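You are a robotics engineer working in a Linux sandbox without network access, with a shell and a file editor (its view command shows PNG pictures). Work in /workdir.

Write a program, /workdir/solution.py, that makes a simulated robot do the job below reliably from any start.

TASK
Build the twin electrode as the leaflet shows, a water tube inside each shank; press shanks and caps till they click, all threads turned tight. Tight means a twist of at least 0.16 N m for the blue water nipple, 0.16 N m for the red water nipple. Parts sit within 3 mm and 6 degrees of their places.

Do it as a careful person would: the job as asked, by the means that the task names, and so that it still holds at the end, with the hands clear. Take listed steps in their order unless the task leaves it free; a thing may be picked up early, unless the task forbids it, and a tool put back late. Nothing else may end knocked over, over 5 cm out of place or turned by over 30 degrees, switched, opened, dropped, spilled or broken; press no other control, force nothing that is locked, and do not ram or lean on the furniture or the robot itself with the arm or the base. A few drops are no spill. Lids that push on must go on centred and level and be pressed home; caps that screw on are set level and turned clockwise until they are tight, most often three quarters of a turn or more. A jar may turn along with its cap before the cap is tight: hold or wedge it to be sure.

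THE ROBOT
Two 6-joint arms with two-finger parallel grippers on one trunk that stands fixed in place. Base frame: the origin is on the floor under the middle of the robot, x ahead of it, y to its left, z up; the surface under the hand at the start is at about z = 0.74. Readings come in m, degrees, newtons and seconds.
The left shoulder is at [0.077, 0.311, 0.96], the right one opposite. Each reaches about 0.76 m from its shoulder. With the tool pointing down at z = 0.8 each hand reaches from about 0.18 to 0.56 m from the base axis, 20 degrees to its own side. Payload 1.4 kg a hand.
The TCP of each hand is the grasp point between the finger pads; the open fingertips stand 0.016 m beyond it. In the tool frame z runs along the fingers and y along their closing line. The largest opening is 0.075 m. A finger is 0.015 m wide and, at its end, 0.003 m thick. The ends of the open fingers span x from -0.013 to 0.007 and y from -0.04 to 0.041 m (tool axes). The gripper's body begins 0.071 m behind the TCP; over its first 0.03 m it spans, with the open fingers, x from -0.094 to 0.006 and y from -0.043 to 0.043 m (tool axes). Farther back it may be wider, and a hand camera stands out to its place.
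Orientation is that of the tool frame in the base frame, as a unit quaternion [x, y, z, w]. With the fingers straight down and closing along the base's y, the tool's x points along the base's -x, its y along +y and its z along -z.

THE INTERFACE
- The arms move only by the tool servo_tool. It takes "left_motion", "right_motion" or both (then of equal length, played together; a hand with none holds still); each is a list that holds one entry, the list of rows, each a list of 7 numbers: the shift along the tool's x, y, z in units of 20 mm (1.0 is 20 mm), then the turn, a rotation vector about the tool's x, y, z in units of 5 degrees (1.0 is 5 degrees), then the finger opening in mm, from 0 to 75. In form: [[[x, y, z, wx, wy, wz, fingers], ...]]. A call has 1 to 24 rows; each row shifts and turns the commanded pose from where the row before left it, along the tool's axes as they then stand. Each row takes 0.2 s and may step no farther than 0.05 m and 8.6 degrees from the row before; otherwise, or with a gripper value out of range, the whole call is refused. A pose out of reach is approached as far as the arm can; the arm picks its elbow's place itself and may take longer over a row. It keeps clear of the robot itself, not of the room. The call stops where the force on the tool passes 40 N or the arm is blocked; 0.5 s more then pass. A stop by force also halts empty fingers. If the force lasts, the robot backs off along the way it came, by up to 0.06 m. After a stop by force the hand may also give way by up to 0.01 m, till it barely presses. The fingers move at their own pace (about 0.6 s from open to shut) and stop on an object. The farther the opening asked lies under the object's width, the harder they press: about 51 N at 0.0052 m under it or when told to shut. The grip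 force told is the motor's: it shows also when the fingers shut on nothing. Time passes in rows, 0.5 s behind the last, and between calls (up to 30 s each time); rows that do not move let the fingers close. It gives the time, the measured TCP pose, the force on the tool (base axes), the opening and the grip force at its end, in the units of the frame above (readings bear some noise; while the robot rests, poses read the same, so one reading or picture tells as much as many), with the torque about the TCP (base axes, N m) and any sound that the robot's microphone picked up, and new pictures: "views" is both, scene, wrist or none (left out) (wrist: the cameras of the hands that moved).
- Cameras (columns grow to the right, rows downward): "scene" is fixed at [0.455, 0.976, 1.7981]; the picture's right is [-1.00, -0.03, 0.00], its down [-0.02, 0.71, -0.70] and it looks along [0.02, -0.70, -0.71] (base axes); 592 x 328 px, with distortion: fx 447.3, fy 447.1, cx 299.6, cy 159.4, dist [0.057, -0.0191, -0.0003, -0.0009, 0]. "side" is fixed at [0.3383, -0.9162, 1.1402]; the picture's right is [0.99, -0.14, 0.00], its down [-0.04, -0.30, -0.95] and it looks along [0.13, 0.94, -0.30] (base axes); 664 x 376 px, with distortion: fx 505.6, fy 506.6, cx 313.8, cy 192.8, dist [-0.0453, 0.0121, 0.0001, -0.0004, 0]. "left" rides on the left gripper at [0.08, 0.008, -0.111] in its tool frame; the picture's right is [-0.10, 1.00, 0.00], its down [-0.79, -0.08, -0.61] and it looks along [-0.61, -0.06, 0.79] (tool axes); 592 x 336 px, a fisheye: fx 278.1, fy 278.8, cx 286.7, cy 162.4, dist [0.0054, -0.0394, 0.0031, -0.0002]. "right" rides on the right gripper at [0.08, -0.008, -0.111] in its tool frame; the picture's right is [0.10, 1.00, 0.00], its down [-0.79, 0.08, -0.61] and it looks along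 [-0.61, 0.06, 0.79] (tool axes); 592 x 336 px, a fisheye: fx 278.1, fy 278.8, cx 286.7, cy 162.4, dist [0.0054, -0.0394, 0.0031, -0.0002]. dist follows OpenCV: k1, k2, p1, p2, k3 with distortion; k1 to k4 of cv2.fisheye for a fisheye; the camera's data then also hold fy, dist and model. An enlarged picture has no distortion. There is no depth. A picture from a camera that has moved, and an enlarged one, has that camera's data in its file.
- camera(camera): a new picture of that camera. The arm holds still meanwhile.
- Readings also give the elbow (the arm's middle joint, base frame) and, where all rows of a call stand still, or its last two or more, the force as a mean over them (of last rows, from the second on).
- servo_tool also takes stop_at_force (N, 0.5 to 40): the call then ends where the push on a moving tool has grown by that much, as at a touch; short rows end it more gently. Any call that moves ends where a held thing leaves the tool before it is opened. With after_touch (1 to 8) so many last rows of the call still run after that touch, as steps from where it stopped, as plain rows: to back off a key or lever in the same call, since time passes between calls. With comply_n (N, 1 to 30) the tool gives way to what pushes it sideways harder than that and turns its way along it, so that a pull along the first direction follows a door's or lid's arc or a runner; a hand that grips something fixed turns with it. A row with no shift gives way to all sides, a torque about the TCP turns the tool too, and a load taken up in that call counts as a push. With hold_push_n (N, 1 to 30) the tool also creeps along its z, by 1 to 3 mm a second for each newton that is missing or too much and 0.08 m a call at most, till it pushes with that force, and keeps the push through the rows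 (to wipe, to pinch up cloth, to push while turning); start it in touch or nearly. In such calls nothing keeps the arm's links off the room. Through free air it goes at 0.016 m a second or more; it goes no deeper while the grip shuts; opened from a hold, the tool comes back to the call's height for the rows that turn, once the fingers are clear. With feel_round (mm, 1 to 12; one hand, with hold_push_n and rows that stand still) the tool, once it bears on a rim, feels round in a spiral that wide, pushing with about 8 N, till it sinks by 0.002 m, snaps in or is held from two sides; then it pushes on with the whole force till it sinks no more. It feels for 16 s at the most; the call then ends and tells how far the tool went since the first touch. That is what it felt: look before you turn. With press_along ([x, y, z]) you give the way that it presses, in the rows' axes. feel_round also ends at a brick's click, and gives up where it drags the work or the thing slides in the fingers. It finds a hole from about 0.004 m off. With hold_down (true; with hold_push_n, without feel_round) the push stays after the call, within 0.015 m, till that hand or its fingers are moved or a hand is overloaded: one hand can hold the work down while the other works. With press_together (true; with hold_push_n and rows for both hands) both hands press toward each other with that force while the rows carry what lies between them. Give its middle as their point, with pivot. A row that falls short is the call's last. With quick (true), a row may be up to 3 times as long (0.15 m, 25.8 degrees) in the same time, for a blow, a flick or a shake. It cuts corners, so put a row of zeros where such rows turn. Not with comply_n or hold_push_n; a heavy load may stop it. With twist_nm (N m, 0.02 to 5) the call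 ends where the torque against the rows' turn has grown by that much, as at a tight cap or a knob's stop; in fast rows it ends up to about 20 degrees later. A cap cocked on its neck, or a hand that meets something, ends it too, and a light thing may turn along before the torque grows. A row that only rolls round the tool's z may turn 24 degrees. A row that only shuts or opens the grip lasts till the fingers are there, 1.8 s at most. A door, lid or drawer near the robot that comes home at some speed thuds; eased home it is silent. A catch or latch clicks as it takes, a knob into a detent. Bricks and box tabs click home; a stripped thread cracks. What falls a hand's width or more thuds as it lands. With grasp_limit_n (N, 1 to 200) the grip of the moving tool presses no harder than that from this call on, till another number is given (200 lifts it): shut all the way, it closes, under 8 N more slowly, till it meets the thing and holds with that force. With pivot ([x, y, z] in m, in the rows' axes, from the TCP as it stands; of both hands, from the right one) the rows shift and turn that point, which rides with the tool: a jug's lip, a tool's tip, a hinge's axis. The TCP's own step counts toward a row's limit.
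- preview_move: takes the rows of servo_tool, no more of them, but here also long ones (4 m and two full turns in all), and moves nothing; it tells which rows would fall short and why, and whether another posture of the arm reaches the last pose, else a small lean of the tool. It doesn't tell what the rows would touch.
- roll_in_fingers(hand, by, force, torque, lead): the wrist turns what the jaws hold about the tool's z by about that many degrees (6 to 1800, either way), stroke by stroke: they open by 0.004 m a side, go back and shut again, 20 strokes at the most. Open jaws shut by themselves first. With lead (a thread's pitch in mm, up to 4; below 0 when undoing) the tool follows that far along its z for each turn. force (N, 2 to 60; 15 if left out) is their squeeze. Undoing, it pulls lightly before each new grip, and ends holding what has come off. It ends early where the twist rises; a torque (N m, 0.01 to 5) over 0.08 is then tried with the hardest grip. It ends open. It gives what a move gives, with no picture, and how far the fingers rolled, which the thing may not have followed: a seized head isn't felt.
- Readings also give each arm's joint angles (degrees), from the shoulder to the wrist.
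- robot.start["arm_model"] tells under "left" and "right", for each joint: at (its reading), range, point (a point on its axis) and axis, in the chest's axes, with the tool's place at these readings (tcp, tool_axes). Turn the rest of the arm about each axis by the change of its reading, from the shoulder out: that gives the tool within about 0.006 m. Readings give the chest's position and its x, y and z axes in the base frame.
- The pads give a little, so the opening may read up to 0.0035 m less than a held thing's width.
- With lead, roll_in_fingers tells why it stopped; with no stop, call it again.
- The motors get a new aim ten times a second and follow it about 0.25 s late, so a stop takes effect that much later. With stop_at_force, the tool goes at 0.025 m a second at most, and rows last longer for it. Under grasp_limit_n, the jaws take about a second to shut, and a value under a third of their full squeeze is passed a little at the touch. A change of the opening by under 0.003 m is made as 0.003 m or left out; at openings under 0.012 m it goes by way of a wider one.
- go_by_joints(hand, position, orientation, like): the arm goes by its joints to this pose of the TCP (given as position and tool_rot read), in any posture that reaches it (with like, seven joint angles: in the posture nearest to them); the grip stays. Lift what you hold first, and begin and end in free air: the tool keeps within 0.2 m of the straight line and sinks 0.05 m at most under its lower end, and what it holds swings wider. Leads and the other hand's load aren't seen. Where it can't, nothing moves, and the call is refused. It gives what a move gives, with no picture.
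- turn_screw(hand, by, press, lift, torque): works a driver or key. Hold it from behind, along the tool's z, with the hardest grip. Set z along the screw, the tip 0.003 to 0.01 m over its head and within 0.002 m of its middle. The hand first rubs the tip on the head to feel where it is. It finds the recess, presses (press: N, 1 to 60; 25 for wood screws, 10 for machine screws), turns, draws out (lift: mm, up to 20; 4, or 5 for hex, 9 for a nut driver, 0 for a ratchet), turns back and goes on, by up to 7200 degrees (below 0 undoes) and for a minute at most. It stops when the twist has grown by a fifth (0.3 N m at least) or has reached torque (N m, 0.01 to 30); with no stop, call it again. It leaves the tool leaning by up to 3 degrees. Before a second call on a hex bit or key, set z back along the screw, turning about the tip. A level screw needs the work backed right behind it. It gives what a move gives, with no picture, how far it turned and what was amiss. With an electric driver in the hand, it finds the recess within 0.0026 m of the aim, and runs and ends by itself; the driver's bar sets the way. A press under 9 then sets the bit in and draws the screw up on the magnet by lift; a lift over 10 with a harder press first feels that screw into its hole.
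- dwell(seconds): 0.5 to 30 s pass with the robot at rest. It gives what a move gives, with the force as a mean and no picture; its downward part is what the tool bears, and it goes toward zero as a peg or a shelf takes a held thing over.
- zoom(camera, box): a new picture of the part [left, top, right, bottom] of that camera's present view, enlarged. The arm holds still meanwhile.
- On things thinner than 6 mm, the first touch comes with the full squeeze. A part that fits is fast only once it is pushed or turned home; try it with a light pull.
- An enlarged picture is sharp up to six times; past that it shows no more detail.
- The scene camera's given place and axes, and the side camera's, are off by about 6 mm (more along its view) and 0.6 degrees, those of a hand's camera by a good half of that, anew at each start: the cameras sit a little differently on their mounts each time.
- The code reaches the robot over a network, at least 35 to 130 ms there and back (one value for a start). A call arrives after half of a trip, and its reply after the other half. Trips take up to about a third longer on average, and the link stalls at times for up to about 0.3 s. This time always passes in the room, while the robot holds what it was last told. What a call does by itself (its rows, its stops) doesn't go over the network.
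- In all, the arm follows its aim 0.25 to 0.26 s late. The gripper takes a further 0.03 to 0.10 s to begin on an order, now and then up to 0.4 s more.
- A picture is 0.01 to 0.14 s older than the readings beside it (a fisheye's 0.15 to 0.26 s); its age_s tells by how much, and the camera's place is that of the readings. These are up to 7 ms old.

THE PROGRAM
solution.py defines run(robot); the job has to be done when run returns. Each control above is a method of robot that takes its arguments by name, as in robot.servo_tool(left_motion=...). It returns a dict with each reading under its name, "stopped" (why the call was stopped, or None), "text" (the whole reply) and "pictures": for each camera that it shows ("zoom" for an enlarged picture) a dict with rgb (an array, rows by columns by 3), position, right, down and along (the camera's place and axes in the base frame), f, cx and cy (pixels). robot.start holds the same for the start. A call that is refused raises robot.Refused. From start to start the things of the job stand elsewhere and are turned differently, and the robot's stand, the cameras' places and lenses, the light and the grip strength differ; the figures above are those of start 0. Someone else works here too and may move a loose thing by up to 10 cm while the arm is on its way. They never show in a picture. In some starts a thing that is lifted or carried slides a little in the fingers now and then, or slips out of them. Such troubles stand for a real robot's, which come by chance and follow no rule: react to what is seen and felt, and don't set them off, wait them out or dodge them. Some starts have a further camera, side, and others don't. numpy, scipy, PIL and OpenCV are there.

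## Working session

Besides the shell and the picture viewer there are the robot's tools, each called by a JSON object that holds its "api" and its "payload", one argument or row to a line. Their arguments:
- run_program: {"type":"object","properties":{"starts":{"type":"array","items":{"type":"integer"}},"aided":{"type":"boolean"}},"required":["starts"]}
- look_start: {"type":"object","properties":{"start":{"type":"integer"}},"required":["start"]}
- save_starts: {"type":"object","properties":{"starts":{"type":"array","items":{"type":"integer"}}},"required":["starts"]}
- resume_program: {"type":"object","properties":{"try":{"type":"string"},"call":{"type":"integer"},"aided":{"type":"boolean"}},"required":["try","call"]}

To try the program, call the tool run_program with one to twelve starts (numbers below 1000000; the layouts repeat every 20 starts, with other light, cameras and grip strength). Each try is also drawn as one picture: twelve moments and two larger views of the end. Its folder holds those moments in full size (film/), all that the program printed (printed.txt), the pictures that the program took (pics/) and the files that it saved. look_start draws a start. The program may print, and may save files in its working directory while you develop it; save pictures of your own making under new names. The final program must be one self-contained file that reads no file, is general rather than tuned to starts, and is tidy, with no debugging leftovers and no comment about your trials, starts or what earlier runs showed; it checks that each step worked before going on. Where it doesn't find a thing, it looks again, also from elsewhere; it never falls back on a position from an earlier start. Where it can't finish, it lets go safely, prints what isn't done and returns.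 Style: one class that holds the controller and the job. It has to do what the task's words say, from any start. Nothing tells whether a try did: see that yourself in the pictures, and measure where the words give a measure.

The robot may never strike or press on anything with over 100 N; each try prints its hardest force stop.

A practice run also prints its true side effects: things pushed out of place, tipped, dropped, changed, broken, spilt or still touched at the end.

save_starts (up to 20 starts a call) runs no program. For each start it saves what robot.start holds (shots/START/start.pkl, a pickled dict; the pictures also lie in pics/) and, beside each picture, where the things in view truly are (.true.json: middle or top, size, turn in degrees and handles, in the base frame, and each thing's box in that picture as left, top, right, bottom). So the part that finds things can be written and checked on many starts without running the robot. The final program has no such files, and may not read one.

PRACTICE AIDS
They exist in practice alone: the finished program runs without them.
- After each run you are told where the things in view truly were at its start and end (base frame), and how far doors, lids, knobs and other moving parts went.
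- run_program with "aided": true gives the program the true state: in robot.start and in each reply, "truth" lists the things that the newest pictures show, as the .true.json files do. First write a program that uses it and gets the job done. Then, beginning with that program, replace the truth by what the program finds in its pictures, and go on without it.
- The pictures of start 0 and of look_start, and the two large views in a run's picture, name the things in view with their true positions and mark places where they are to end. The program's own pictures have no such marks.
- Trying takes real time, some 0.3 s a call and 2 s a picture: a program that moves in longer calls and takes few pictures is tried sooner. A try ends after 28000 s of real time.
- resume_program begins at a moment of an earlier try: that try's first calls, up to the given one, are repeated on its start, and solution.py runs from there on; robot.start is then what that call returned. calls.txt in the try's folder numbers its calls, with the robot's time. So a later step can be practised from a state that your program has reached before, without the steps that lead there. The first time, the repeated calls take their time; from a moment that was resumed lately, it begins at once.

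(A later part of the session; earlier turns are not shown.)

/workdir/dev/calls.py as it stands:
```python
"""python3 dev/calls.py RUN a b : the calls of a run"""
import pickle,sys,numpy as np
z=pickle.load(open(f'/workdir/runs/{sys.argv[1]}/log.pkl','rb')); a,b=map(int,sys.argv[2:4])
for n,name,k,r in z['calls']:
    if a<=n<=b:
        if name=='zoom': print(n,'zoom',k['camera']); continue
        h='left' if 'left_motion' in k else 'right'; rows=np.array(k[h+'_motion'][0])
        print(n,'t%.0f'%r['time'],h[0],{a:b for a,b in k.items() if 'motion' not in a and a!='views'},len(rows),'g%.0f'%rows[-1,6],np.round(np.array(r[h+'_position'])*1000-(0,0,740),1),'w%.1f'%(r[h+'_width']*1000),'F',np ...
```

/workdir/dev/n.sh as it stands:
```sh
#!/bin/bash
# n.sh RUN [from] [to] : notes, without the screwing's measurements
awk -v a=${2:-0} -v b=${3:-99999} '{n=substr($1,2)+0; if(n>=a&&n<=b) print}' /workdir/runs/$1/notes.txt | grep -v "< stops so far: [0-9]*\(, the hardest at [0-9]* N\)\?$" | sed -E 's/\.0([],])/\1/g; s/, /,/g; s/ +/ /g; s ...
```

{"api": "run_program", "payload": {
  "starts": [61,44,51,73,55,56,57,58,94,62,66,70],
  "aided": true
}}

```text
start 61: the program ran to its end; ended at 2428 s after 1253 calls; force stops 0; side effects: none; picture: runs/027_start61/film.png
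truly, at the start (base frame, m): long water tube middle [0.416, 0.303, 0.791], turned -86.0 degrees; spatter sleeve middle [0.571, 0.399, 0.752], turned -146.0 degrees; short water tube middle [0.471, -0.079, 0.779], turned -96.0 degrees; spatter sleeve middle [0.544, -0.211, 0.752], turned 13.0 degrees; long shank middle [0.583, 0.063, 0.752], turned 94.0 degrees; welding cap middle [0.656, 0.406, 0.748], turned 83.0 degrees; blue water nipple middle [0.433, 0.132, 0.753], turned 179.0 degrees; blue dust cap middle [0.475, 0.37, 0.75], turned -38.0 degrees; short shank middle [0.66, -0.019, 0.752], turned -23.0 degrees; welding cap middle [0.44, -0.346, 0.748], turned 144.0 degrees; red water nipple middle [0.655, -0.156, 0.753], turned -155.0 degrees; red dust cap middle [0.558, -0.163, 0.75], turned 90.0 degrees; long shank block middle [0.416, 0.303, 0.75], turned -86.0 degrees; short shank block middle [0.471, -0.079, 0.75], turned -96.0 degrees
truly, at the end (base frame, m): long water tube middle [0.525, 0.133, 0.807], turned -51.0 degrees; spatter sleeve middle [0.525, 0.133, 0.816], turned 175.0 degrees; short water tube middle [0.525, 0.067, 0.795], turned -90.0 degrees; spatter sleeve middle [0.525, 0.067, 0.816], turned 79.0 degrees; long shank middle [0.525, 0.133, 0.826], turned -127.0 degrees; welding cap middle [0.525, 0.133, 0.876], turned 149.0 degrees; blue water nipple middle [0.525, 0.19, 0.802], turned 90.0 degrees; blue dust cap middle [0.525, 0.19, 0.816], turned -94.0 degrees; short shank middle [0.525, 0.067, 0.814], turned -176.0 degrees; welding cap middle [0.525, 0.067, 0.852], turned -80.0 degrees; red water nipple middle [0.525, 0.01, 0.802], turned -99.0 degrees; red dust cap middle [0.525, 0.01, 0.816], turned 131.0 degrees; long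 shank block middle [0.416, 0.304, 0.75], turned -86.0 degrees
[248] Trying again: the red water nipple is not where it was seen
[586] Trying again: the long water tube does not go in
[702] Trying again: the short water tube does not go in
[799] Trying again: the fingers missed the long shank
[819] Trying again: the left arm was stopped: stopped in row 7 (left hand): the held thing left the tool; the commanded pose is now the measured one
[861] Trying again: the right arm was stopped: stopped in row 3 (right hand): the held thing left the tool; the commanded pose is now the measured one
[1253] The twin electrode is built.
real 3596 s, cpu 531 s, sim 2428 s, calls 1253, pics 339

start 44: the program ran to its end; ended at 2055 s after 1084 calls; force stops 0; side effects: none; picture: runs/027_start44/film.png
truly, at the start (base frame, m): long water tube middle [0.491, 0.338, 0.791], turned -99.0 degrees; spatter sleeve middle [0.419, 0.19, 0.752], turned 70.0 degrees; short water tube middle [0.588, -0.166, 0.779], turned -88.0 degrees; spatter sleeve middle [0.394, 0.044, 0.752], turned -126.0 degrees; long shank middle [0.556, 0.253, 0.752], turned 57.0 degrees; welding cap middle [0.658, 0.498, 0.748], turned 95.0 degrees; blue water nipple middle [0.622, 0.27, 0.753], turned 15.0 degrees; blue dust cap middle [0.631, 0.083, 0.75], turned -10.0 degrees; short shank middle [0.526, -0.292, 0.752], turned -114.0 degrees; welding cap middle [0.446, 0.019, 0.748], turned -124.0 degrees; red water nipple middle [0.42, -0.071, 0.753], turned -122.0 degrees; red dust cap middle [0.552, -0.085, 0.75], turned 71.0 degrees; long shank block middle [0.491, 0.338, 0.75], turned -99.0 degrees; short shank block middle [0.588, -0.166, 0.75], turned -88.0 degrees
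truly, at the end (base frame, m): long water tube middle [0.525, 0.133, 0.807], turned -155.0 degrees; spatter sleeve middle [0.525, 0.133, 0.816], turned -19.0 degrees; short water tube middle [0.525, 0.067, 0.795], turned -90.0 degrees; spatter sleeve middle [0.525, 0.066, 0.816], turned -75.0 degrees; long shank middle [0.525, 0.133, 0.826], turned 120.0 degrees; welding cap middle [0.525, 0.133, 0.876], turned 140.0 degrees; blue water nipple middle [0.525, 0.19, 0.802], turned -45.0 degrees; blue dust cap middle [0.525, 0.19, 0.816], turned -60.0 degrees; short shank middle [0.525, 0.067, 0.814], turned -160.0 degrees; welding cap middle [0.525, 0.067, 0.852], turned 141.0 degrees; red water nipple middle [0.525, 0.01, 0.802], turned -95.0 degrees; red dust cap middle [0.525, 0.01, 0.816], turned 103.0 degrees; long shank block middle [0.491, 0.338, 0.75], turned -99.0 degrees
[108] Trying again: the left arm was stopped: stopped in row 5 (left hand): the held thing left the tool; the commanded pose is now the measured one
[1084] The twin electrode is built.
real 3068 s, cpu 348 s, sim 2055 s, calls 1084, pics 291

start 51: the program ran to its end; ended at 2291 s after 1200 calls; force stops 0; side effects: none; picture: runs/027_start51/film.png
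truly, at the start (base frame, m): long water tube middle [0.445, 0.257, 0.791], turned -90.0 degrees; spatter sleeve middle [0.339, 0.161, 0.752], turned 27.0 degrees; short water tube middle [0.541, -0.184, 0.779], turned -101.0 degrees; spatter sleeve middle [0.311, -0.277, 0.752], turned -47.0 degrees; long shank middle [0.349, 0.337, 0.752], turned -11.0 degrees; welding cap middle [0.383, 0.068, 0.748], turned 2.0 degrees; blue water nipple middle [0.537, 0.231, 0.753], turned 45.0 degrees; blue dust cap middle [0.67, 0.144, 0.75], turned -125.0 degrees; short shank middle [0.679, -0.267, 0.752], turned 95.0 degrees; welding cap middle [0.33, 0.009, 0.748], turned 150.0 degrees; red water nipple middle [0.452, 0.011, 0.753], turned -55.0 degrees; red dust cap middle [0.376, 0.003, 0.75], turned 140.0 degrees; long shank block middle [0.445, 0.257, 0.75], turned -90.0 degrees; short shank block middle [0.541, -0.184, 0.75], turned -101.0 degrees
truly, at the end (base frame, m): long water tube middle [0.525, 0.083, 0.807], turned -70.0 degrees; spatter sleeve middle [0.525, 0.083, 0.816], turned 55.0 degrees; short water tube middle [0.525, 0.017, 0.795], turned -29.0 degrees; spatter sleeve middle [0.525, 0.017, 0.816], turned 38.0 degrees; long shank middle [0.525, 0.083, 0.826], turned 160.0 degrees; welding cap middle [0.525, 0.083, 0.876], turned 109.0 degrees; blue water nipple middle [0.525, 0.14, 0.802], turned -125.0 degrees; blue dust cap middle [0.525, 0.14, 0.816], turned -141.0 degrees; short shank middle [0.525, 0.017, 0.814], turned -135.0 degrees; welding cap middle [0.525, 0.017, 0.852], turned -110.0 degrees; red water nipple middle [0.525, -0.04, 0.802], turned -134.0 degrees; red dust cap middle [0.525, -0.04, 0.816], turned 93.0 degrees; long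 shank block middle [0.445, 0.257, 0.75], turned -90.0 degrees; short shank block middle [0.527, -0.166, 0.75], turned -93.0 degrees
[348] Trying again: the red water nipple does not go in
[423] Trying again: the red water nipple does not go in
[1015] Trying again: the short shank's sleeve is not where it was seen
[1200] The twin electrode is built.
real 3278 s, cpu 387 s, sim 2291 s, calls 1200, pics 343

start 73: the program ran to its end; ended at 1950 s after 1039 calls; force stops 0; side effects: none; picture: runs/027_start73/film.png
truly, at the start (base frame, m): long water tube middle [0.497, 0.144, 0.791], turned -107.0 degrees; spatter sleeve middle [0.336, 0.066, 0.752], turned 55.0 degrees; short water tube middle [0.398, -0.325, 0.779], turned -88.0 degrees; spatter sleeve middle [0.371, -0.163, 0.752], turned -70.0 degrees; long shank middle [0.497, 0.297, 0.752], turned 112.0 degrees; welding cap middle [0.728, 0.044, 0.748], turned 80.0 degrees; blue water nipple middle [0.487, 0.194, 0.756], turned 64.0 degrees; blue dust cap middle [0.735, 0.135, 0.75], turned 71.0 degrees; short shank middle [0.628, -0.42, 0.752], turned 33.0 degrees; welding cap middle [0.469, -0.082, 0.748], turned 109.0 degrees; red water nipple middle [0.506, -0.288, 0.753], turned 167.0 degrees; red dust cap middle [0.326, -0.114, 0.75], turned 98.0 degrees; long shank block middle [0.497, 0.144, 0.75], turned -107.0 degrees; short shank block middle [0.398, -0.325, 0.75], turned -88.0 degrees
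truly, at the end (base frame, m): long water tube middle [0.525, -0.067, 0.807], turned -88.0 degrees; spatter sleeve middle [0.525, -0.067, 0.816], turned 22.0 degrees; short water tube middle [0.525, -0.133, 0.795], turned -101.0 degrees; spatter sleeve middle [0.525, -0.133, 0.816], turned -89.0 degrees; long shank middle [0.525, -0.067, 0.826], turned 159.0 degrees; welding cap middle [0.525, -0.067, 0.876], turned -10.0 degrees; blue water nipple middle [0.525, -0.01, 0.802], turned 123.0 degrees; blue dust cap middle [0.525, -0.01, 0.816], turned 59.0 degrees; short shank middle [0.525, -0.133, 0.814], turned -135.0 degrees; welding cap middle [0.525, -0.133, 0.852], turned 139.0 degrees; red water nipple middle [0.525, -0.19, 0.802], turned -83.0 degrees; red dust cap middle [0.525, -0.19, 0.816], turned 171.0 degrees; short shank block middle [0.398, -0.325, 0.75], turned -88.0 degrees; long shank block middle [0.497, 0.144, 0.75], turned -107.0 degrees
[1039] The twin electrode is built.
real 2845 s, cpu 323 s, sim 1950 s, calls 1039, pics 268

start 55: the program ran to its end; ended at 1962 s after 1019 calls; force stops 0; side effects: none; picture: runs/027_start55/film.png
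truly, at the start (base frame, m): long water tube middle [0.416, 0.278, 0.791], turned -80.0 degrees; spatter sleeve middle [0.697, 0.311, 0.752], turned -121.0 degrees; short water tube middle [0.45, -0.216, 0.779], turned -85.0 degrees; spatter sleeve middle [0.293, -0.061, 0.752], turned 31.0 degrees; long shank middle [0.601, 0.115, 0.752], turned -8.0 degrees; welding cap middle [0.528, 0.316, 0.748], turned 53.0 degrees; blue water nipple middle [0.422, 0.112, 0.753], turned -3.0 degrees; blue dust cap middle [0.686, 0.367, 0.75], turned -125.0 degrees; short shank middle [0.735, -0.149, 0.752], turned 41.0 degrees; welding cap middle [0.375, 0.021, 0.748], turned -150.0 degrees; red water nipple middle [0.61, -0.271, 0.753], turned 157.0 degrees; red dust cap middle [0.392, -0.315, 0.75], turned -94.0 degrees; long shank block middle [0.416, 0.278, 0.75], turned -80.0 degrees; short shank block middle [0.45, -0.216, 0.75], turned -85.0 degrees
truly, at the end (base frame, m): long water tube middle [0.525, 0.083, 0.807], turned -150.0 degrees; spatter sleeve middle [0.525, 0.083, 0.816], turned -175.0 degrees; short water tube middle [0.525, 0.017, 0.795], turned -120.0 degrees; spatter sleeve middle [0.525, 0.017, 0.816], turned 110.0 degrees; long shank middle [0.525, 0.083, 0.826], turned 94.0 degrees; welding cap middle [0.525, 0.083, 0.876], turned 127.0 degrees; blue water nipple middle [0.525, 0.14, 0.802], turned 144.0 degrees; blue dust cap middle [0.525, 0.14, 0.816], turned -137.0 degrees; short shank middle [0.525, 0.017, 0.814], turned -160.0 degrees; welding cap middle [0.525, 0.017, 0.852], turned 140.0 degrees; red water nipple middle [0.525, -0.04, 0.802], turned -81.0 degrees; red dust cap middle [0.525, -0.04, 0.816], turned -106.0 degrees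; long shank block middle [0.416, 0.278, 0.75], turned -80.0 degrees; short shank block middle [0.45, -0.216, 0.75], turned -85.0 degrees
[310] Trying again: the right arm was stopped: right hand out of reach, approached as far as the arm can
[636] Trying again: the left arm was stopped: stopped in row 4 (left hand): the held thing left the tool; the commanded pose is now the measured one
[637] Trying again: the long shank can not be set in as it is held
[653] Trying again: the long shank is not where it was seen
[659] Trying again: the long shank is not where it was seen
[665] Trying again: the long shank is not where it was seen
[1019] The twin electrode is built.
real 2852 s, cpu 342 s, sim 1962 s, calls 1019, pics 279

start 56: the program ran to its end; ended at 1853 s after 985 calls; force stops 0; side effects: none; picture: runs/027_start56/film.png
truly, at the start (base frame, m): long water tube middle [0.502, 0.272, 0.791], turned -78.0 degrees; spatter sleeve middle [0.676, 0.372, 0.752], turned -101.0 degrees; short water tube middle [0.522, -0.24, 0.779], turned -86.0 degrees; spatter sleeve middle [0.387, -0.158, 0.752], turned 128.0 degrees; long shank middle [0.43, 0.353, 0.752], turned -169.0 degrees; welding cap middle [0.639, 0.184, 0.748], turned -167.0 degrees; blue water nipple middle [0.396, -0.052, 0.753], turned -3.0 degrees; blue dust cap middle [0.404, 0.054, 0.75], turned -27.0 degrees; short shank middle [0.621, -0.057, 0.752], turned 90.0 degrees; welding cap middle [0.304, -0.19, 0.748], turned -51.0 degrees; red water nipple middle [0.525, -0.311, 0.753], turned -140.0 degrees; red dust cap middle [0.401, -0.255, 0.75], turned 114.0 degrees; long shank block middle [0.502, 0.272, 0.75], turned -78.0 degrees; short shank block middle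 [0.522, -0.24, 0.75], turned -86.0 degrees
truly, at the end (base frame, m): long water tube middle [0.525, 0.033, 0.807], turned -73.0 degrees; spatter sleeve middle [0.525, 0.033, 0.816], turned -128.0 degrees; short water tube middle [0.525, -0.033, 0.795], turned 0.0 degrees; spatter sleeve middle [0.525, -0.033, 0.816], turned 138.0 degrees; long shank middle [0.525, 0.033, 0.826], turned -147.0 degrees; welding cap middle [0.525, 0.033, 0.876], turned 80.0 degrees; blue water nipple middle [0.525, 0.09, 0.802], turned 115.0 degrees; blue dust cap middle [0.525, 0.09, 0.816], turned -54.0 degrees; short shank middle [0.525, -0.033, 0.814], turned 148.0 degrees; welding cap middle [0.525, -0.033, 0.853], turned -131.0 degrees; red water nipple middle [0.525, -0.09, 0.802], turned -89.0 degrees; red dust cap middle [0.525, -0.09, 0.816], turned -157.0 degrees; long shank block middle [0.502, 0.272, 0.75], turned -78.0 degrees; short shank block middle [0.522, -0.24, 0.75], turned -86.0 degrees
[985] The twin electrode is built.
real 2823 s, cpu 331 s, sim 1853 s, calls 985, pics 290

start 57: the program ran to its end; ended at 1861 s after 980 calls; force stops 0; side effects: none; picture: runs/027_start57/film.png
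truly, at the start (base frame, m): long water tube middle [0.543, 0.369, 0.791], turned -97.0 degrees; spatter sleeve middle [0.407, 0.209, 0.752], turned 25.0 degrees; short water tube middle [0.55, -0.134, 0.779], turned -64.0 degrees; spatter sleeve middle [0.43, -0.249, 0.752], turned 26.0 degrees; long shank middle [0.644, 0.287, 0.752], turned -10.0 degrees; welding cap middle [0.63, 0.171, 0.748], turned 84.0 degrees; blue water nipple middle [0.435, 0.52, 0.753], turned 101.0 degrees; blue dust cap middle [0.294, 0.391, 0.75], turned -159.0 degrees; short shank middle [0.333, -0.027, 0.752], turned 142.0 degrees; welding cap middle [0.536, -0.267, 0.748], turned 67.0 degrees; red water nipple middle [0.591, -0.06, 0.753], turned -79.0 degrees; red dust cap middle [0.603, 0.043, 0.75], turned -54.0 degrees; long shank block middle [0.543, 0.369, 0.75], turned -97.0 degrees; short shank block middle [0.55, -0.134, 0.75], turned -64.0 degrees
truly, at the end (base frame, m): long water tube middle [0.525, 0.183, 0.807], turned -104.0 degrees; spatter sleeve middle [0.525, 0.182, 0.816], turned 54.0 degrees; short water tube middle [0.525, 0.117, 0.795], turned -19.0 degrees; spatter sleeve middle [0.525, 0.117, 0.816], turned 147.0 degrees; long shank middle [0.525, 0.183, 0.826], turned 98.0 degrees; welding cap middle [0.525, 0.183, 0.876], turned 172.0 degrees; blue water nipple middle [0.525, 0.24, 0.802], turned 172.0 degrees; blue dust cap middle [0.525, 0.24, 0.816], turned 43.0 degrees; short shank middle [0.525, 0.117, 0.814], turned -150.0 degrees; welding cap middle [0.525, 0.117, 0.852], turned -120.0 degrees; red water nipple middle [0.525, 0.06, 0.802], turned 124.0 degrees; red dust cap middle [0.525, 0.06, 0.816], turned -73.0 degrees; long shank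 block middle [0.543, 0.369, 0.75], turned -97.0 degrees; short shank block middle [0.549, -0.133, 0.75], turned -64.0 degrees
[573] Trying again: the long shank is not where it was seen
[890] Trying again: the right arm was stopped: stopped in row 5 (right hand): the held thing left the tool; the commanded pose is now the measured one
[980] The twin electrode is built.
real 2892 s, cpu 348 s, sim 1861 s, calls 980, pics 281

start 58: the program ran to its end; ended at 1856 s after 968 calls; force stops 0; side effects: none; picture: runs/027_start58/film.png
truly, at the start (base frame, m): long water tube middle [0.499, 0.215, 0.791], turned -86.0 degrees; spatter sleeve middle [0.378, 0.278, 0.752], turned -173.0 degrees; short water tube middle [0.521, -0.256, 0.779], turned -69.0 degrees; spatter sleeve middle [0.403, 0.01, 0.752], turned 133.0 degrees; long shank middle [0.319, 0.076, 0.752], turned 114.0 degrees; welding cap middle [0.61, 0.297, 0.748], turned -9.0 degrees; blue water nipple middle [0.669, 0.218, 0.753], turned 56.0 degrees; blue dust cap middle [0.446, 0.138, 0.75], turned -86.0 degrees; short shank middle [0.555, -0.445, 0.752], turned -53.0 degrees; welding cap middle [0.444, -0.075, 0.748], turned -163.0 degrees; red water nipple middle [0.392, -0.094, 0.753], turned 68.0 degrees; red dust cap middle [0.582, -0.37, 0.75], turned 105.0 degrees; long shank block middle [0.499, 0.215, 0.75], turned -86.0 degrees; short shank block middle [0.521, -0.256, 0.75], turned -69.0 degrees
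truly, at the end (base frame, m): long water tube middle [0.525, 0.033, 0.807], turned -140.0 degrees; spatter sleeve middle [0.525, 0.033, 0.816], turned 80.0 degrees; short water tube middle [0.525, -0.033, 0.795], turned -81.0 degrees; spatter sleeve middle [0.525, -0.033, 0.816], turned -149.0 degrees; long shank middle [0.525, 0.033, 0.826], turned -146.0 degrees; welding cap middle [0.525, 0.033, 0.876], turned 110.0 degrees; blue water nipple middle [0.525, 0.09, 0.802], turned -116.0 degrees; blue dust cap middle [0.525, 0.09, 0.816], turned -126.0 degrees; short shank middle [0.525, -0.033, 0.814], turned -168.0 degrees; welding cap middle [0.525, -0.033, 0.852], turned -80.0 degrees; red water nipple middle [0.525, -0.09, 0.802], turned -139.0 degrees; red dust cap middle [0.525, -0.09, 0.816], turned 168.0 degrees; long shank block middle [0.499, 0.215, 0.75], turned -86.0 degrees; short shank block middle [0.521, -0.256, 0.75], turned -69.0 degrees
[968] The twin electrode is built.
real 2726 s, cpu 335 s, sim 1856 s, calls 968, pics 279

start 94: the program ran to its end; ended at 1905 s after 1006 calls; force stops 0; side effects: none; picture: runs/027_start94/film.png
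truly, at the start (base frame, m): long water tube middle [0.457, 0.24, 0.791], turned -85.0 degrees; spatter sleeve middle [0.384, 0.152, 0.752], turned -121.0 degrees; short water tube middle [0.508, -0.284, 0.779], turned -100.0 degrees; spatter sleeve middle [0.355, -0.157, 0.752], turned -127.0 degrees; long shank middle [0.395, -0.037, 0.752], turned -142.0 degrees; welding cap middle [0.633, 0.118, 0.748], turned 162.0 degrees; blue water nipple middle [0.564, 0.215, 0.753], turned -39.0 degrees; blue dust cap middle [0.633, 0.308, 0.75], turned 48.0 degrees; short shank middle [0.762, -0.233, 0.752], turned 168.0 degrees; welding cap middle [0.381, -0.283, 0.748], turned -18.0 degrees; red water nipple middle [0.608, -0.395, 0.753], turned -178.0 degrees; red dust cap middle [0.414, -0.11, 0.75], turned -135.0 degrees; long shank block middle [0.457, 0.24, 0.75], turned -85.0 degrees; short shank block middle [0.508, -0.284, 0.75], turned -100.0 degrees
truly, at the end (base frame, m): long water tube middle [0.525, 0.033, 0.807], turned -60.0 degrees; spatter sleeve middle [0.525, 0.033, 0.816], turned 161.0 degrees; short water tube middle [0.525, -0.033, 0.795], turned -83.0 degrees; spatter sleeve middle [0.525, -0.033, 0.816], turned -105.0 degrees; long shank middle [0.525, 0.033, 0.826], turned 168.0 degrees; welding cap middle [0.525, 0.033, 0.876], turned -84.0 degrees; blue water nipple middle [0.525, 0.09, 0.802], turned -135.0 degrees; blue dust cap middle [0.525, 0.09, 0.816], turned 13.0 degrees; short shank middle [0.525, -0.033, 0.814], turned -89.0 degrees; welding cap middle [0.525, -0.033, 0.852], turned -109.0 degrees; red water nipple middle [0.525, -0.09, 0.802], turned -90.0 degrees; red dust cap middle [0.525, -0.09, 0.816], turned -153.0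 degrees; long shank block middle [0.457, 0.24, 0.75], turned -85.0 degrees; short shank block middle [0.508, -0.284, 0.75], turned -100.0 degrees
[823] Trying again: the long shank's welding cap is not where it was seen
[1006] The twin electrode is built.
real 2818 s, cpu 309 s, sim 1905 s, calls 1006, pics 272

start 62: the program ran to its end; ended at 1865 s after 1015 calls; force stops 0; side effects: none; picture: runs/027_start62/film.png
truly, at the start (base frame, m): long water tube middle [0.278, 0.653, 0.791], turned -46.0 degrees; spatter sleeve middle [0.072, 0.698, 0.752], turned 38.0 degrees; short water tube middle [0.507, 0.205, 0.779], turned -18.0 degrees; spatter sleeve middle [0.323, 0.248, 0.752], turned 15.0 degrees; long shank middle [0.48, 0.422, 0.752], turned -39.0 degrees; welding cap middle [0.201, 0.546, 0.748], turned 121.0 degrees; blue water nipple middle [0.451, 0.547, 0.753], turned 152.0 degrees; blue dust cap middle [0.037, 0.501, 0.75], turned 145.0 degrees; short shank middle [0.654, 0.298, 0.752], turned 51.0 degrees; welding cap middle [0.632, 0.199, 0.748], turned -154.0 degrees; red water nipple middle [0.253, 0.353, 0.753], turned -126.0 degrees; red dust cap middle [0.423, 0.29, 0.75], turned 134.0 degrees; long shank block middle [0.278, 0.653, 0.75], turned -46.0 degrees; short shank block middle [0.507, 0.205, 0.75], turned -18.0 degrees
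truly, at the end (base frame, m): long water tube middle [0.348, 0.465, 0.807], turned -146.0 degrees; spatter sleeve middle [0.348, 0.465, 0.816], turned -135.0 degrees; short water tube middle [0.395, 0.419, 0.795], turned -35.0 degrees; spatter sleeve middle [0.395, 0.419, 0.816], turned -69.0 degrees; long shank middle [0.348, 0.465, 0.826], turned 148.0 degrees; welding cap middle [0.348, 0.465, 0.876], turned 155.0 degrees; blue water nipple middle [0.308, 0.506, 0.802], turned 144.0 degrees; blue dust cap middle [0.308, 0.506, 0.816], turned 48.0 degrees; short shank middle [0.395, 0.419, 0.814], turned -135.0 degrees; welding cap middle [0.395, 0.419, 0.852], turned -71.0 degrees; red water nipple middle [0.435, 0.378, 0.802], turned -139.0 degrees; red dust cap middle [0.435, 0.378, 0.816], turned 141.0 degrees; long shank block middle [0.278, 0.653, 0.75], turned -46.0 degrees; short shank block middle [0.507, 0.205, 0.751], turned -18.0 degrees
[523] Trying again: the long water tube does not go in
[807] Trying again: the long shank's sleeve is not where it was seen
[1015] The twin electrode is built.
real 2779 s, cpu 300 s, sim 1865 s, calls 1015, pics 297

start 66: the program ran to its end; ended at 2119 s after 1117 calls; force stops 0; side effects: none; picture: runs/027_start66/film.png
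truly, at the start (base frame, m): long water tube middle [0.529, 0.234, 0.791], turned -107.0 degrees; spatter sleeve middle [0.655, -0.001, 0.752], turned 42.0 degrees; short water tube middle [0.473, -0.275, 0.779], turned -86.0 degrees; spatter sleeve middle [0.593, -0.169, 0.752], turned 96.0 degrees; long shank middle [0.432, 0.183, 0.752], turned 12.0 degrees; welding cap middle [0.339, 0.327, 0.748], turned -17.0 degrees; blue water nipple middle [0.466, 0.356, 0.753], turned 16.0 degrees; blue dust cap middle [0.656, 0.253, 0.75], turned 71.0 degrees; short shank middle [0.609, -0.382, 0.752], turned -14.0 degrees; welding cap middle [0.454, -0.36, 0.748], turned -179.0 degrees; red water nipple middle [0.576, -0.297, 0.753], turned 150.0 degrees; red dust cap middle [0.346, -0.114, 0.75], turned -168.0 degrees; short shank block middle [0.473, -0.275, 0.75], turned -86.0 degrees; long shank block middle [0.529, 0.234, 0.75], turned -107.0 degrees
truly, at the end (base frame, m): long water tube middle [0.529, 0.234, 0.791], turned -107.0 degrees; spatter sleeve middle [0.655, -0.001, 0.752], turned 42.0 degrees; short water tube middle [0.473, -0.275, 0.779], turned -86.0 degrees; spatter sleeve middle [0.593, -0.169, 0.752], turned 96.0 degrees; long shank middle [0.432, 0.183, 0.752], turned 12.0 degrees; welding cap middle [0.339, 0.327, 0.748], turned -17.0 degrees; blue water nipple middle [0.525, 0.09, 0.802], turned -135.0 degrees; blue dust cap middle [0.52, 0.096, 0.826], turned 58.0 degrees; short shank middle [0.609, -0.382, 0.752], turned -14.0 degrees; welding cap middle [0.454, -0.36, 0.748], turned -179.0 degrees; red water nipple middle [0.525, -0.09, 0.802], turned -65.0 degrees; red dust cap middle [0.346, -0.114, 0.75], turned -168.0 degrees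; short shank block middle [0.473, -0.275, 0.75], turned -86.0 degrees; long shank block middle [0.529, 0.234, 0.75], turned -107.0 degrees
[468] Trying again: the blue dust cap does not stand in its place
[625] Trying again: the blue dust cap is not found
[706] Trying again: the blue dust cap is not found
[789] Trying again: the blue dust cap is not found
[870] Trying again: the blue dust cap is not found
[952] Trying again: the blue dust cap is not found
[1032] Trying again: the blue dust cap is not found
[1115] Trying again: the blue dust cap is not found
[1115] Stopped: the blue dust cap could not be mounted
[1117] Not done: blue dust cap, red dust cap, long water tube, short water tube, long shank, short shank, long shank's sleeve, short shank's sleeve, long shank's welding cap, short shank's welding cap
real 3105 s, cpu 553 s, sim 2119 s, calls 1117, pics 367

start 70: the program ran to its end; ended at 2231 s after 1147 calls; force stops 1, the hardest at 40 N; side effects: none; picture: runs/027_start70/film.png
truly, at the start (base frame, m): long water tube middle [0.529, 0.279, 0.791], turned -91.0 degrees; spatter sleeve middle [0.458, 0.341, 0.752], turned -124.0 degrees; short water tube middle [0.542, -0.188, 0.779], turned -93.0 degrees; spatter sleeve middle [0.349, -0.162, 0.752], turned -165.0 degrees; long shank middle [0.44, 0.106, 0.755], turned -114.0 degrees; welding cap middle [0.726, 0.422, 0.748], turned 152.0 degrees; blue water nipple middle [0.376, 0.28, 0.753], turned -107.0 degrees; blue dust cap middle [0.599, 0.144, 0.75], turned 164.0 degrees; short shank middle [0.416, -0.107, 0.752], turned 89.0 degrees; welding cap middle [0.535, -0.294, 0.748], turned -90.0 degrees; red water nipple middle [0.606, -0.115, 0.753], turned 135.0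 degrees; red dust cap middle [0.619, -0.27, 0.75], turned -12.0 degrees; long shank block middle [0.529, 0.279, 0.75], turned -91.0 degrees; short shank block middle [0.542, -0.188, 0.75], turned -93.0 degrees
truly, at the end (base frame, m): long water tube middle [0.525, 0.083, 0.807], turned -133.0 degrees; spatter sleeve middle [0.525, 0.083, 0.816], turned -120.0 degrees; short water tube middle [0.525, 0.017, 0.795], turned -100.0 degrees; spatter sleeve middle [0.525, 0.017, 0.816], turned -160.0 degrees; long shank middle [0.525, 0.083, 0.826], turned 70.0 degrees; welding cap middle [0.525, 0.083, 0.876], turned 97.0 degrees; blue water nipple middle [0.525, 0.14, 0.802], turned 159.0 degrees; blue dust cap middle [0.525, 0.14, 0.816], turned 172.0 degrees; short shank middle [0.525, 0.017, 0.814], turned -174.0 degrees; welding cap middle [0.525, 0.017, 0.852], turned -151.0 degrees; red water nipple middle [0.525, -0.04, 0.802], turned 160.0 degrees; red dust cap middle [0.525, -0.04, 0.816], turned 32.0 degrees; long shank block middle [0.528, 0.279, 0.75], turned -91.0 degrees; short shank block middle [0.541, -0.188, 0.75], turned -93.0 degrees
[486] Trying again: the right arm was stopped: stopped in row 2 (right hand): the held thing left the tool; the commanded pose is now the measured one
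[721] Trying again: the left arm was stopped: stopped in row 4 (left hand): the force on the tool passed its limit at 40 N (the readings are from after the stop); the commanded pose is now the measured one
[1147] The twin electrode is built.
real 3183 s, cpu 387 s, sim 2231 s, calls 1147, pics 317
```

```bash
cd /workdir; cat dev/yaw2.py; for s in 61 44 51 73 55 56 57 58 94 62 66 70; do echo -n "$s: "; grep -h "stroke" runs/027_start$s/notes.txt | awk '{printf "%s:%s ", $5,$6}' | sed 's/20:/ /g' | cut -c1-260; echo; done
```

```text
import pickle,sys,numpy as np,math
for run,name in (('024_start43','blue'),('024_start48','red'),('024_start52','red'),('024_start40','blue'),('024_start40','red'),('024_start67','blue'),('024_start54','blue')):
    z=pickle.load(open(f'/workdir/runs/{run}/log.pkl','rb')); out=[]; last=None
    for m in z['metas']:
        t=m['true'].get(name+' water nipple')
        if t and t[0][2,3]<50 and t[0][2,3]>40:
            y=round(math.degrees(math.atan2(t[0][1,0],t[0][0,0])))
            if y!=last: out.append('%d:%d/%.0f'%(m['n'],y,t[0][2,3]))
            last=y
    print(run,name,' '.join(out))
61:  0.05  0.05  0.07  0.02  0.05  0.04  0.07  0.07  0.0  0.12  0.03 30:0.3 34:0.43  0.03  0.1  0.07  0.05  0.01  0.04  0.06  0.09  0.06  0.01  0.1  0.26 30:0.35 34:0.41 

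44:  0.08  0.06  0.11  0.02  0.07  0.0  0.06  0.06  0.07  0.01 30:0.51 34:0.41  0.07  0.09  0.0  0.02  0.03  0.06  0.03  0.09  0.06  0.02  0.04  0.06  0.06  0.27 30:0.36 34:0.45 

51:  0.03  0.1  0.02  0.06  0.04  0.06  0.05  0.02  0.04  0.32 30:0.34 34:0.36  0.03  0.01  0.08  0.04  0.06  0.1  0.05  0.06  0.07  0.1  0.06  0.28 30:0.39 34:0.42 

73:  0.06  0.06  0.08  0.06  0.03  0.04  0.08  0.02  0.07  0.0  0.04  0.08  0.06  0.05  0.08  0.04  0.07  0.02  0.08  0.16 30:0.4 34:0.39  0.06  0.06  0.02  0.09  0.07  0.04  0.07  0.05  0.01  0.21 30:0.45 34:0.46 

55:  0.11  0.11  0.05  0.01  0.04  0.03  0.06  0.14  0.02  0.01 30:0.35 34:0.36  1.46  0.05  -0.01  0.06  0.05  0.07  0.03  0.04  0.08  0.06  0.04  0.12  0.08  -0.01 30:0.42 34:0.41 

56:  0.06  0.03  -0.02  0.04  0.03  0.02  -0.01  0.01  0.01  0.26 30:0.43 34:0.51  0.02  0.0  0.09  0.06  0.08  0.05  0.03  0.03  0.1 30:0.41 34:0.44 

57:  0.01  0.03  0.06  0.07  0.03  0.02  0.03  0.02  0.04  -0.08 30:0.42 34:0.37  0.04  0.03  0.06  0.02  0.07  0.07  0.07  0.03  0.06  0.1  0.17 30:0.45 34:0.58 

58:  0.08  0.07  0.04  0.04  0.07  0.02  0.08  0.02  0.06  0.31 30:0.41 34:0.44  0.04  0.01  0.0  0.02  0.03  0.06  0.04  0.07  0.01  0.22 30:0.39 34:0.39 

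94:  0.05  0.04  0.06  -0.03  0.01  0.02  0.03  0.04  0.08  0.04 30:0.4 34:0.43  0.07  0.08  0.08  0.03  0.03  0.03  0.02  -0.01  0.05  0.01  0.02  0.17 30:0.46 34:0.4 

62:  0.0  0.03  0.04  0.07  0.01  0.05  0.07  0.02  0.03  0.06  0.16 30:0.44 34:0.42  0.01  0.04  0.05  0.01  0.05  0.04  0.04  0.01  0.06  0.24 30:0.46 34:0.51 

66:  0.04  0.02  0.02  0.06  0.01  0.04  0.07  0.04  0.04  0.23 30:0.34 34:0.39  0.01  0.05  0.03  0.03  0.06  0.03  0.06  0.0  0.03  0.31 30:0.4 34:0.42 

70:  0.02  0.08  0.01  0.02  0.03  0.09  0.0  0.03  0.04 30:0.34 34:0.41  0.02  0.11  0.06  0.06  0.05  0.06  0.08  0.05  0.05  0.02  0.07  0.31 30:0.47 34:0.52 
```

```bash
cd /workdir; W=170 dev/n.sh 027_start66 425 500
```

```text
[437 t820] identify left [0.87,0.87] [662,228,10] [-0,0,1]
[437 t820] plan left tilt 48.0 open 36 total 4.9 direct
[440 t826] last look [0.95] [-2.8,-0,0.5,0.2,0.1,-0]
[446 t839] closed left width 17.0 in hand [9.4,0,17.8] [-0.74,-0,-0.67]
[447 t840] STEP blue dust cap held
[447 t840] setting 7.0 watcher 7.7
[453 t853] m [-3.3,-0.9,101.6] -> [-4,-0.2,102.7] lean [4.9,-3.1] [75,74] true [-5,-1,103] tilt 1 b [-3,-0,-0]
[459 t864] m [-0.7,1.1,84] -> [-0.7,0.4,84.5] lean [-4.6,1.3] [80,91] true [-3,2,85] tilt 5 b [-3,0,-1]
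[462 t868] m [-0.5,-0,79.7] -> [-0.6,0.2,79.1] lean [4,-1.1] [71,77] true [-2,1,80] tilt 1 b [-2,0,-0]
[468 t876] m [0,0,78] -> [-1.8,1.9,77.3] lean [2.3,-0.5] [28,21] true [-6,6,76] tilt 46 b [-2,1,-0]
[468 t876] PRINT Trying again: the blue dust cap does not stand in its place
[468 t876] RECOVER blue dust cap set False
[471 t881] m [0,0,78] -> [0.1,0.1,78.5] lean [-0.1,-0.2] [13] true [-6,6,76] tilt 46 b [-1,-1,-0]
[474 t886] m [0,0,78] -> [-0.1,-0,79.5] lean [-0,-0] [13] true [-6,6,76] tilt 46 b [-0,0,-0]
[478 t894] m [0,0,66] -> [-0.1,0,64.2] lean [-0,0] [14] true [-6,6,76] tilt 46 b [1,-5,-2]
```

```bash
cd /workdir/dev; python3 calls.py 027_start66 453 468; python3 pv.py 027_start66 458:471
```

```text
453 zoom right
454 t857 l {} 11 g0 [522.5  90.9  98. ] w17.0 F [ 1. -0.  0.] M [0.03, 0.04, 0.03]   []
455 t859 l {} 8 g0 [520.4  92.3  95.2] w17.0 F [-1.  0.  0.] M [-0.03, 0.01, 0.02]   []
456 t862 l {} 8 g0 [521.2  91.3  96.1] w17.0 F [-0.  0. -0.] M [0.01, -0.03, 0.01]   []
457 t864 l {} 8 g0 [520.9  91.7  96.3] w17.0 F [ 1.  0. -0.] M [0.0, -0.02, 0.0]   []
458 zoom left
459 zoom right
460 t868 l {} 9 g0 [521.6  90.6  92. ] w17.0 F [-1.  0. -1.] M [-0.02, -0.03, -0.03]   []
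461 zoom left
462 zoom right
463 t871 l {} 8 g0 [521.9  89.8  91.6] w17.0 F [-1.  1. -0.] M [-0.02, -0.04, -0.02]   []
464 t873 l {} 8 g0 [521.8  91.4  90.8] w17.0 F [-2. -0. -0.] M [-0.03, -0.04, 0.02]   []
465 t874 l {} 2 g28 [522.3  91.3  91.4] w27.9 F [-1.  0. -0.] M [-0.01, 0.0, 0.01]   []
466 t876 l {} 6 g28 [494.8 100.8 117.5] w27.9 F [ 0. -1. -1.] M [0.01, -0.01, -0.07]   []
467 zoom left
468 zoom right
```

View /workdir/dev/t.png

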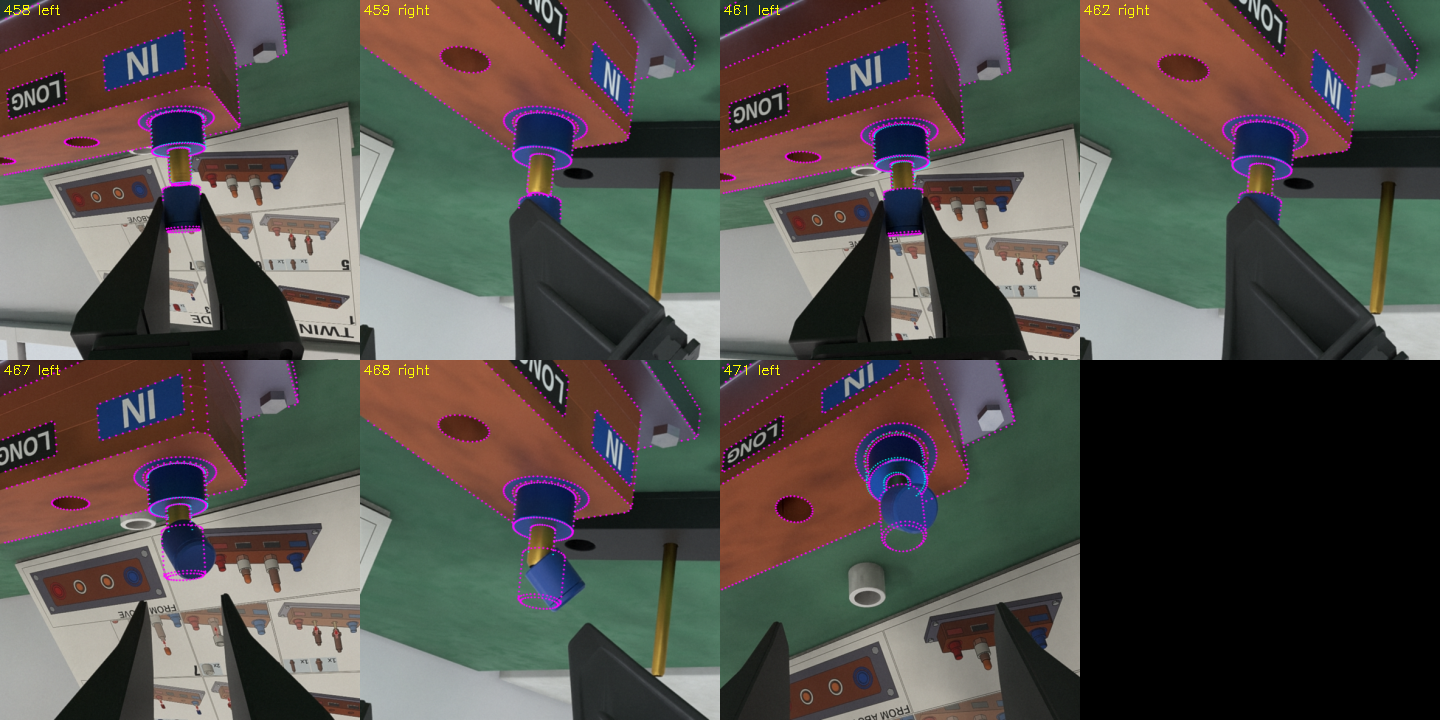

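```bash
cd /workdir; W=165 dev/n.sh 027_start61 530 600 | cut -c1-165; echo; W=165 dev/n.sh 027_start62 468 540
```

```text
[530 t970] m [-0,-0.5,40.3] -> [-0.1,-0.6,40] lean [-0,-0.2] [84,94] true [0,-1,39] tilt 0 b [-1,-1,-0]
[536 t979] m [-0.7,0,35.1] -> [-0.6,0.2,34.8] lean [0.1,0] [82,98] true [-1,0,34] tilt 0 b [-1,-1,-0]
[542 t989] m [-1,1.2,40.2] -> [-1,1.2,40.7] lean [0.3,-0.1] [86,99] true [-1,1,40] tilt 0 b [-1,-1,-1]
[548 t999] m [-0.5,0.6,35.3] -> [-0.8,0.4,35.3] lean [0.2,0.1] [82,98] true [-1,0,35] tilt 0 b [-1,-1,-1]
[553 t1007] m [-0.7,-0,39.2] -> [-0.6,0.3,39.3] lean [0,-0.2] [86,100] true [-1,0,38] tilt 0 b [-1,-1,-1]
[559 t1017] m [-1.2,0.9,35.8] -> [-1,0.6,35.4] lean [0.3,-0.1] [89,99] true [-1,0,35] tilt 0 b [-1,-1,-1]
[565 t1027] m [-0.4,-0.1,39.6] -> [-0.5,0.1,39.9] lean [0,0.2] [83,100] true [-1,0,39] tilt 0 b [-1,-1,-1]
[571 t1037] m [-0.4,0.2,35.8] -> [-0.5,-0,36.6] lean [0.3,0] [85,97] true [0,0,35] tilt 0 b [-1,-1,-0]
[577 t1047] m [-0.1,0.1,39.7] -> [-0.1,0.4,38.9] lean [0,-0.1] [84,98] true [0,0,38] tilt 0 b [-1,-1,-1]
[580 t1050] m [-0.1,0.1,40] -> [0.1,0,40] lean [0.1,-0] [83,96] true [0,0,39] tilt 0 b [-1,-1,-1]
[586 t1060] m [-0.4,-0,35.1] -> [-0.6,0.3,34.8] lean [0.1,-0.2] [89,97] true [-1,0,34] tilt 0 b [-1,-1,-1]
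[586 t1060] PRINT Trying again: the long water tube does not go in
[586 t1060] RECOVER long water tube held False
[588 t1064] recovered held
[588 t1064] STEP long water tube held
[588 t1064] setting 0.8 watcher 2.7
[595 t1072] m [-0.5,-0.6,69.7] -> [-0.6,-0.7,70.4] lean [-0.1,0] [93,90] true [-1,-1,69] tilt 0 b [-1,-1,-1]
[599 t1078] m [0.1,-0,40.4] -> [0.4,-0.4,40.1] lean [-0,-0.1] [85,99] true [0,-1,39] tilt 0 b [-1,-1,-1]

[471 t873] m [0.1,-0.6,39.7] -> [-0.3,-0.3,39.8] lean [-0,0] [92,99] true [-0,-0,39] tilt 0 b [-2,-0,-0]
[477 t883] m [2.2,-1,36.8] -> [2.4,-1,36.6] lean [-0.4,0] [98,100] true [2,-1,36] tilt 1 b [-1,-1,0]
[483 t893] m [-1.1,1.1,39.5] -> [-0.7,1,39.4] lean [-0,0] [94,100] true [-1,1,39] tilt 0 b [-2,-0,-0]
[486 t896] m [0.1,-0.8,39.6] -> [0.1,-0.4,40.3] lean [-0,0.1] [96,99] true [-0,-0,40] tilt 0 b [-2,-0,-0]
[492 t906] m [2.5,-1.2,37.3] -> [2.5,-1.9,36.7] lean [-0.2,0.2] [95,100] true [3,-2,36] tilt 1 b [-2,-0,0]
[498 t916] m [-2,0.6,39.6] -> [-1.8,0.7,38.6] lean [0.1,-0.2] [84,99] true [-2,1,39] tilt 0 b [-2,-1,0]
[501 t918] m [0.2,-0.3,40.2] -> [-0,-0.2,41.5] lean [0,0.1] [94,100] true [-0,-0,41] tilt 0 b [-2,-1,-0]
[506 t926] m [0.2,-0.3,39.2] -> [0.3,-0.1,39.2] lean [-0,-0.2] [95,100] true [-0,-0,39] tilt 0 b [-1,-1,-0]
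[512 t935] m [2.7,-0.6,36.8] -> [2.6,-0.5,36.7] lean [-0.6,-0] [93,99] true [2,-1,36] tilt 1 b [-1,-1,0]
[517 t942] m [-0.5,0.9,39.8] -> [-0.6,0.4,39.7] lean [0.1,-0] [94,99] true [-1,1,39] tilt 0 b [-2,-0,-0]
[523 t952] m [1.6,-0.6,36.2] -> [2.1,-0.3,36.7] lean [-0.5,0.1] [92,100] true [1,-0,36] tilt 1 b [-2,-1,-0]
[523 t952] PRINT Trying again: the long water tube does not go in
[523 t952] RECOVER long water tube held False
[525 t956] recovered held
[525 t956] STEP long water tube held
[525 t956] setting 1.2 watcher 2.8
[532 t965] m [-1.1,0.8,71.7] -> [-1.2,0.7,71.6] lean [0.1,0.1] [91,90] true [-2,1,71] tilt 0 b [-1,-1,-0]
[538 t976] m [0.7,0.3,40.8] -> [0.2,0.2,40.4] lean [0.1,-0.1] [96,100] true [-0,-0,40] tilt 0 b [-2,-0,-0]
```

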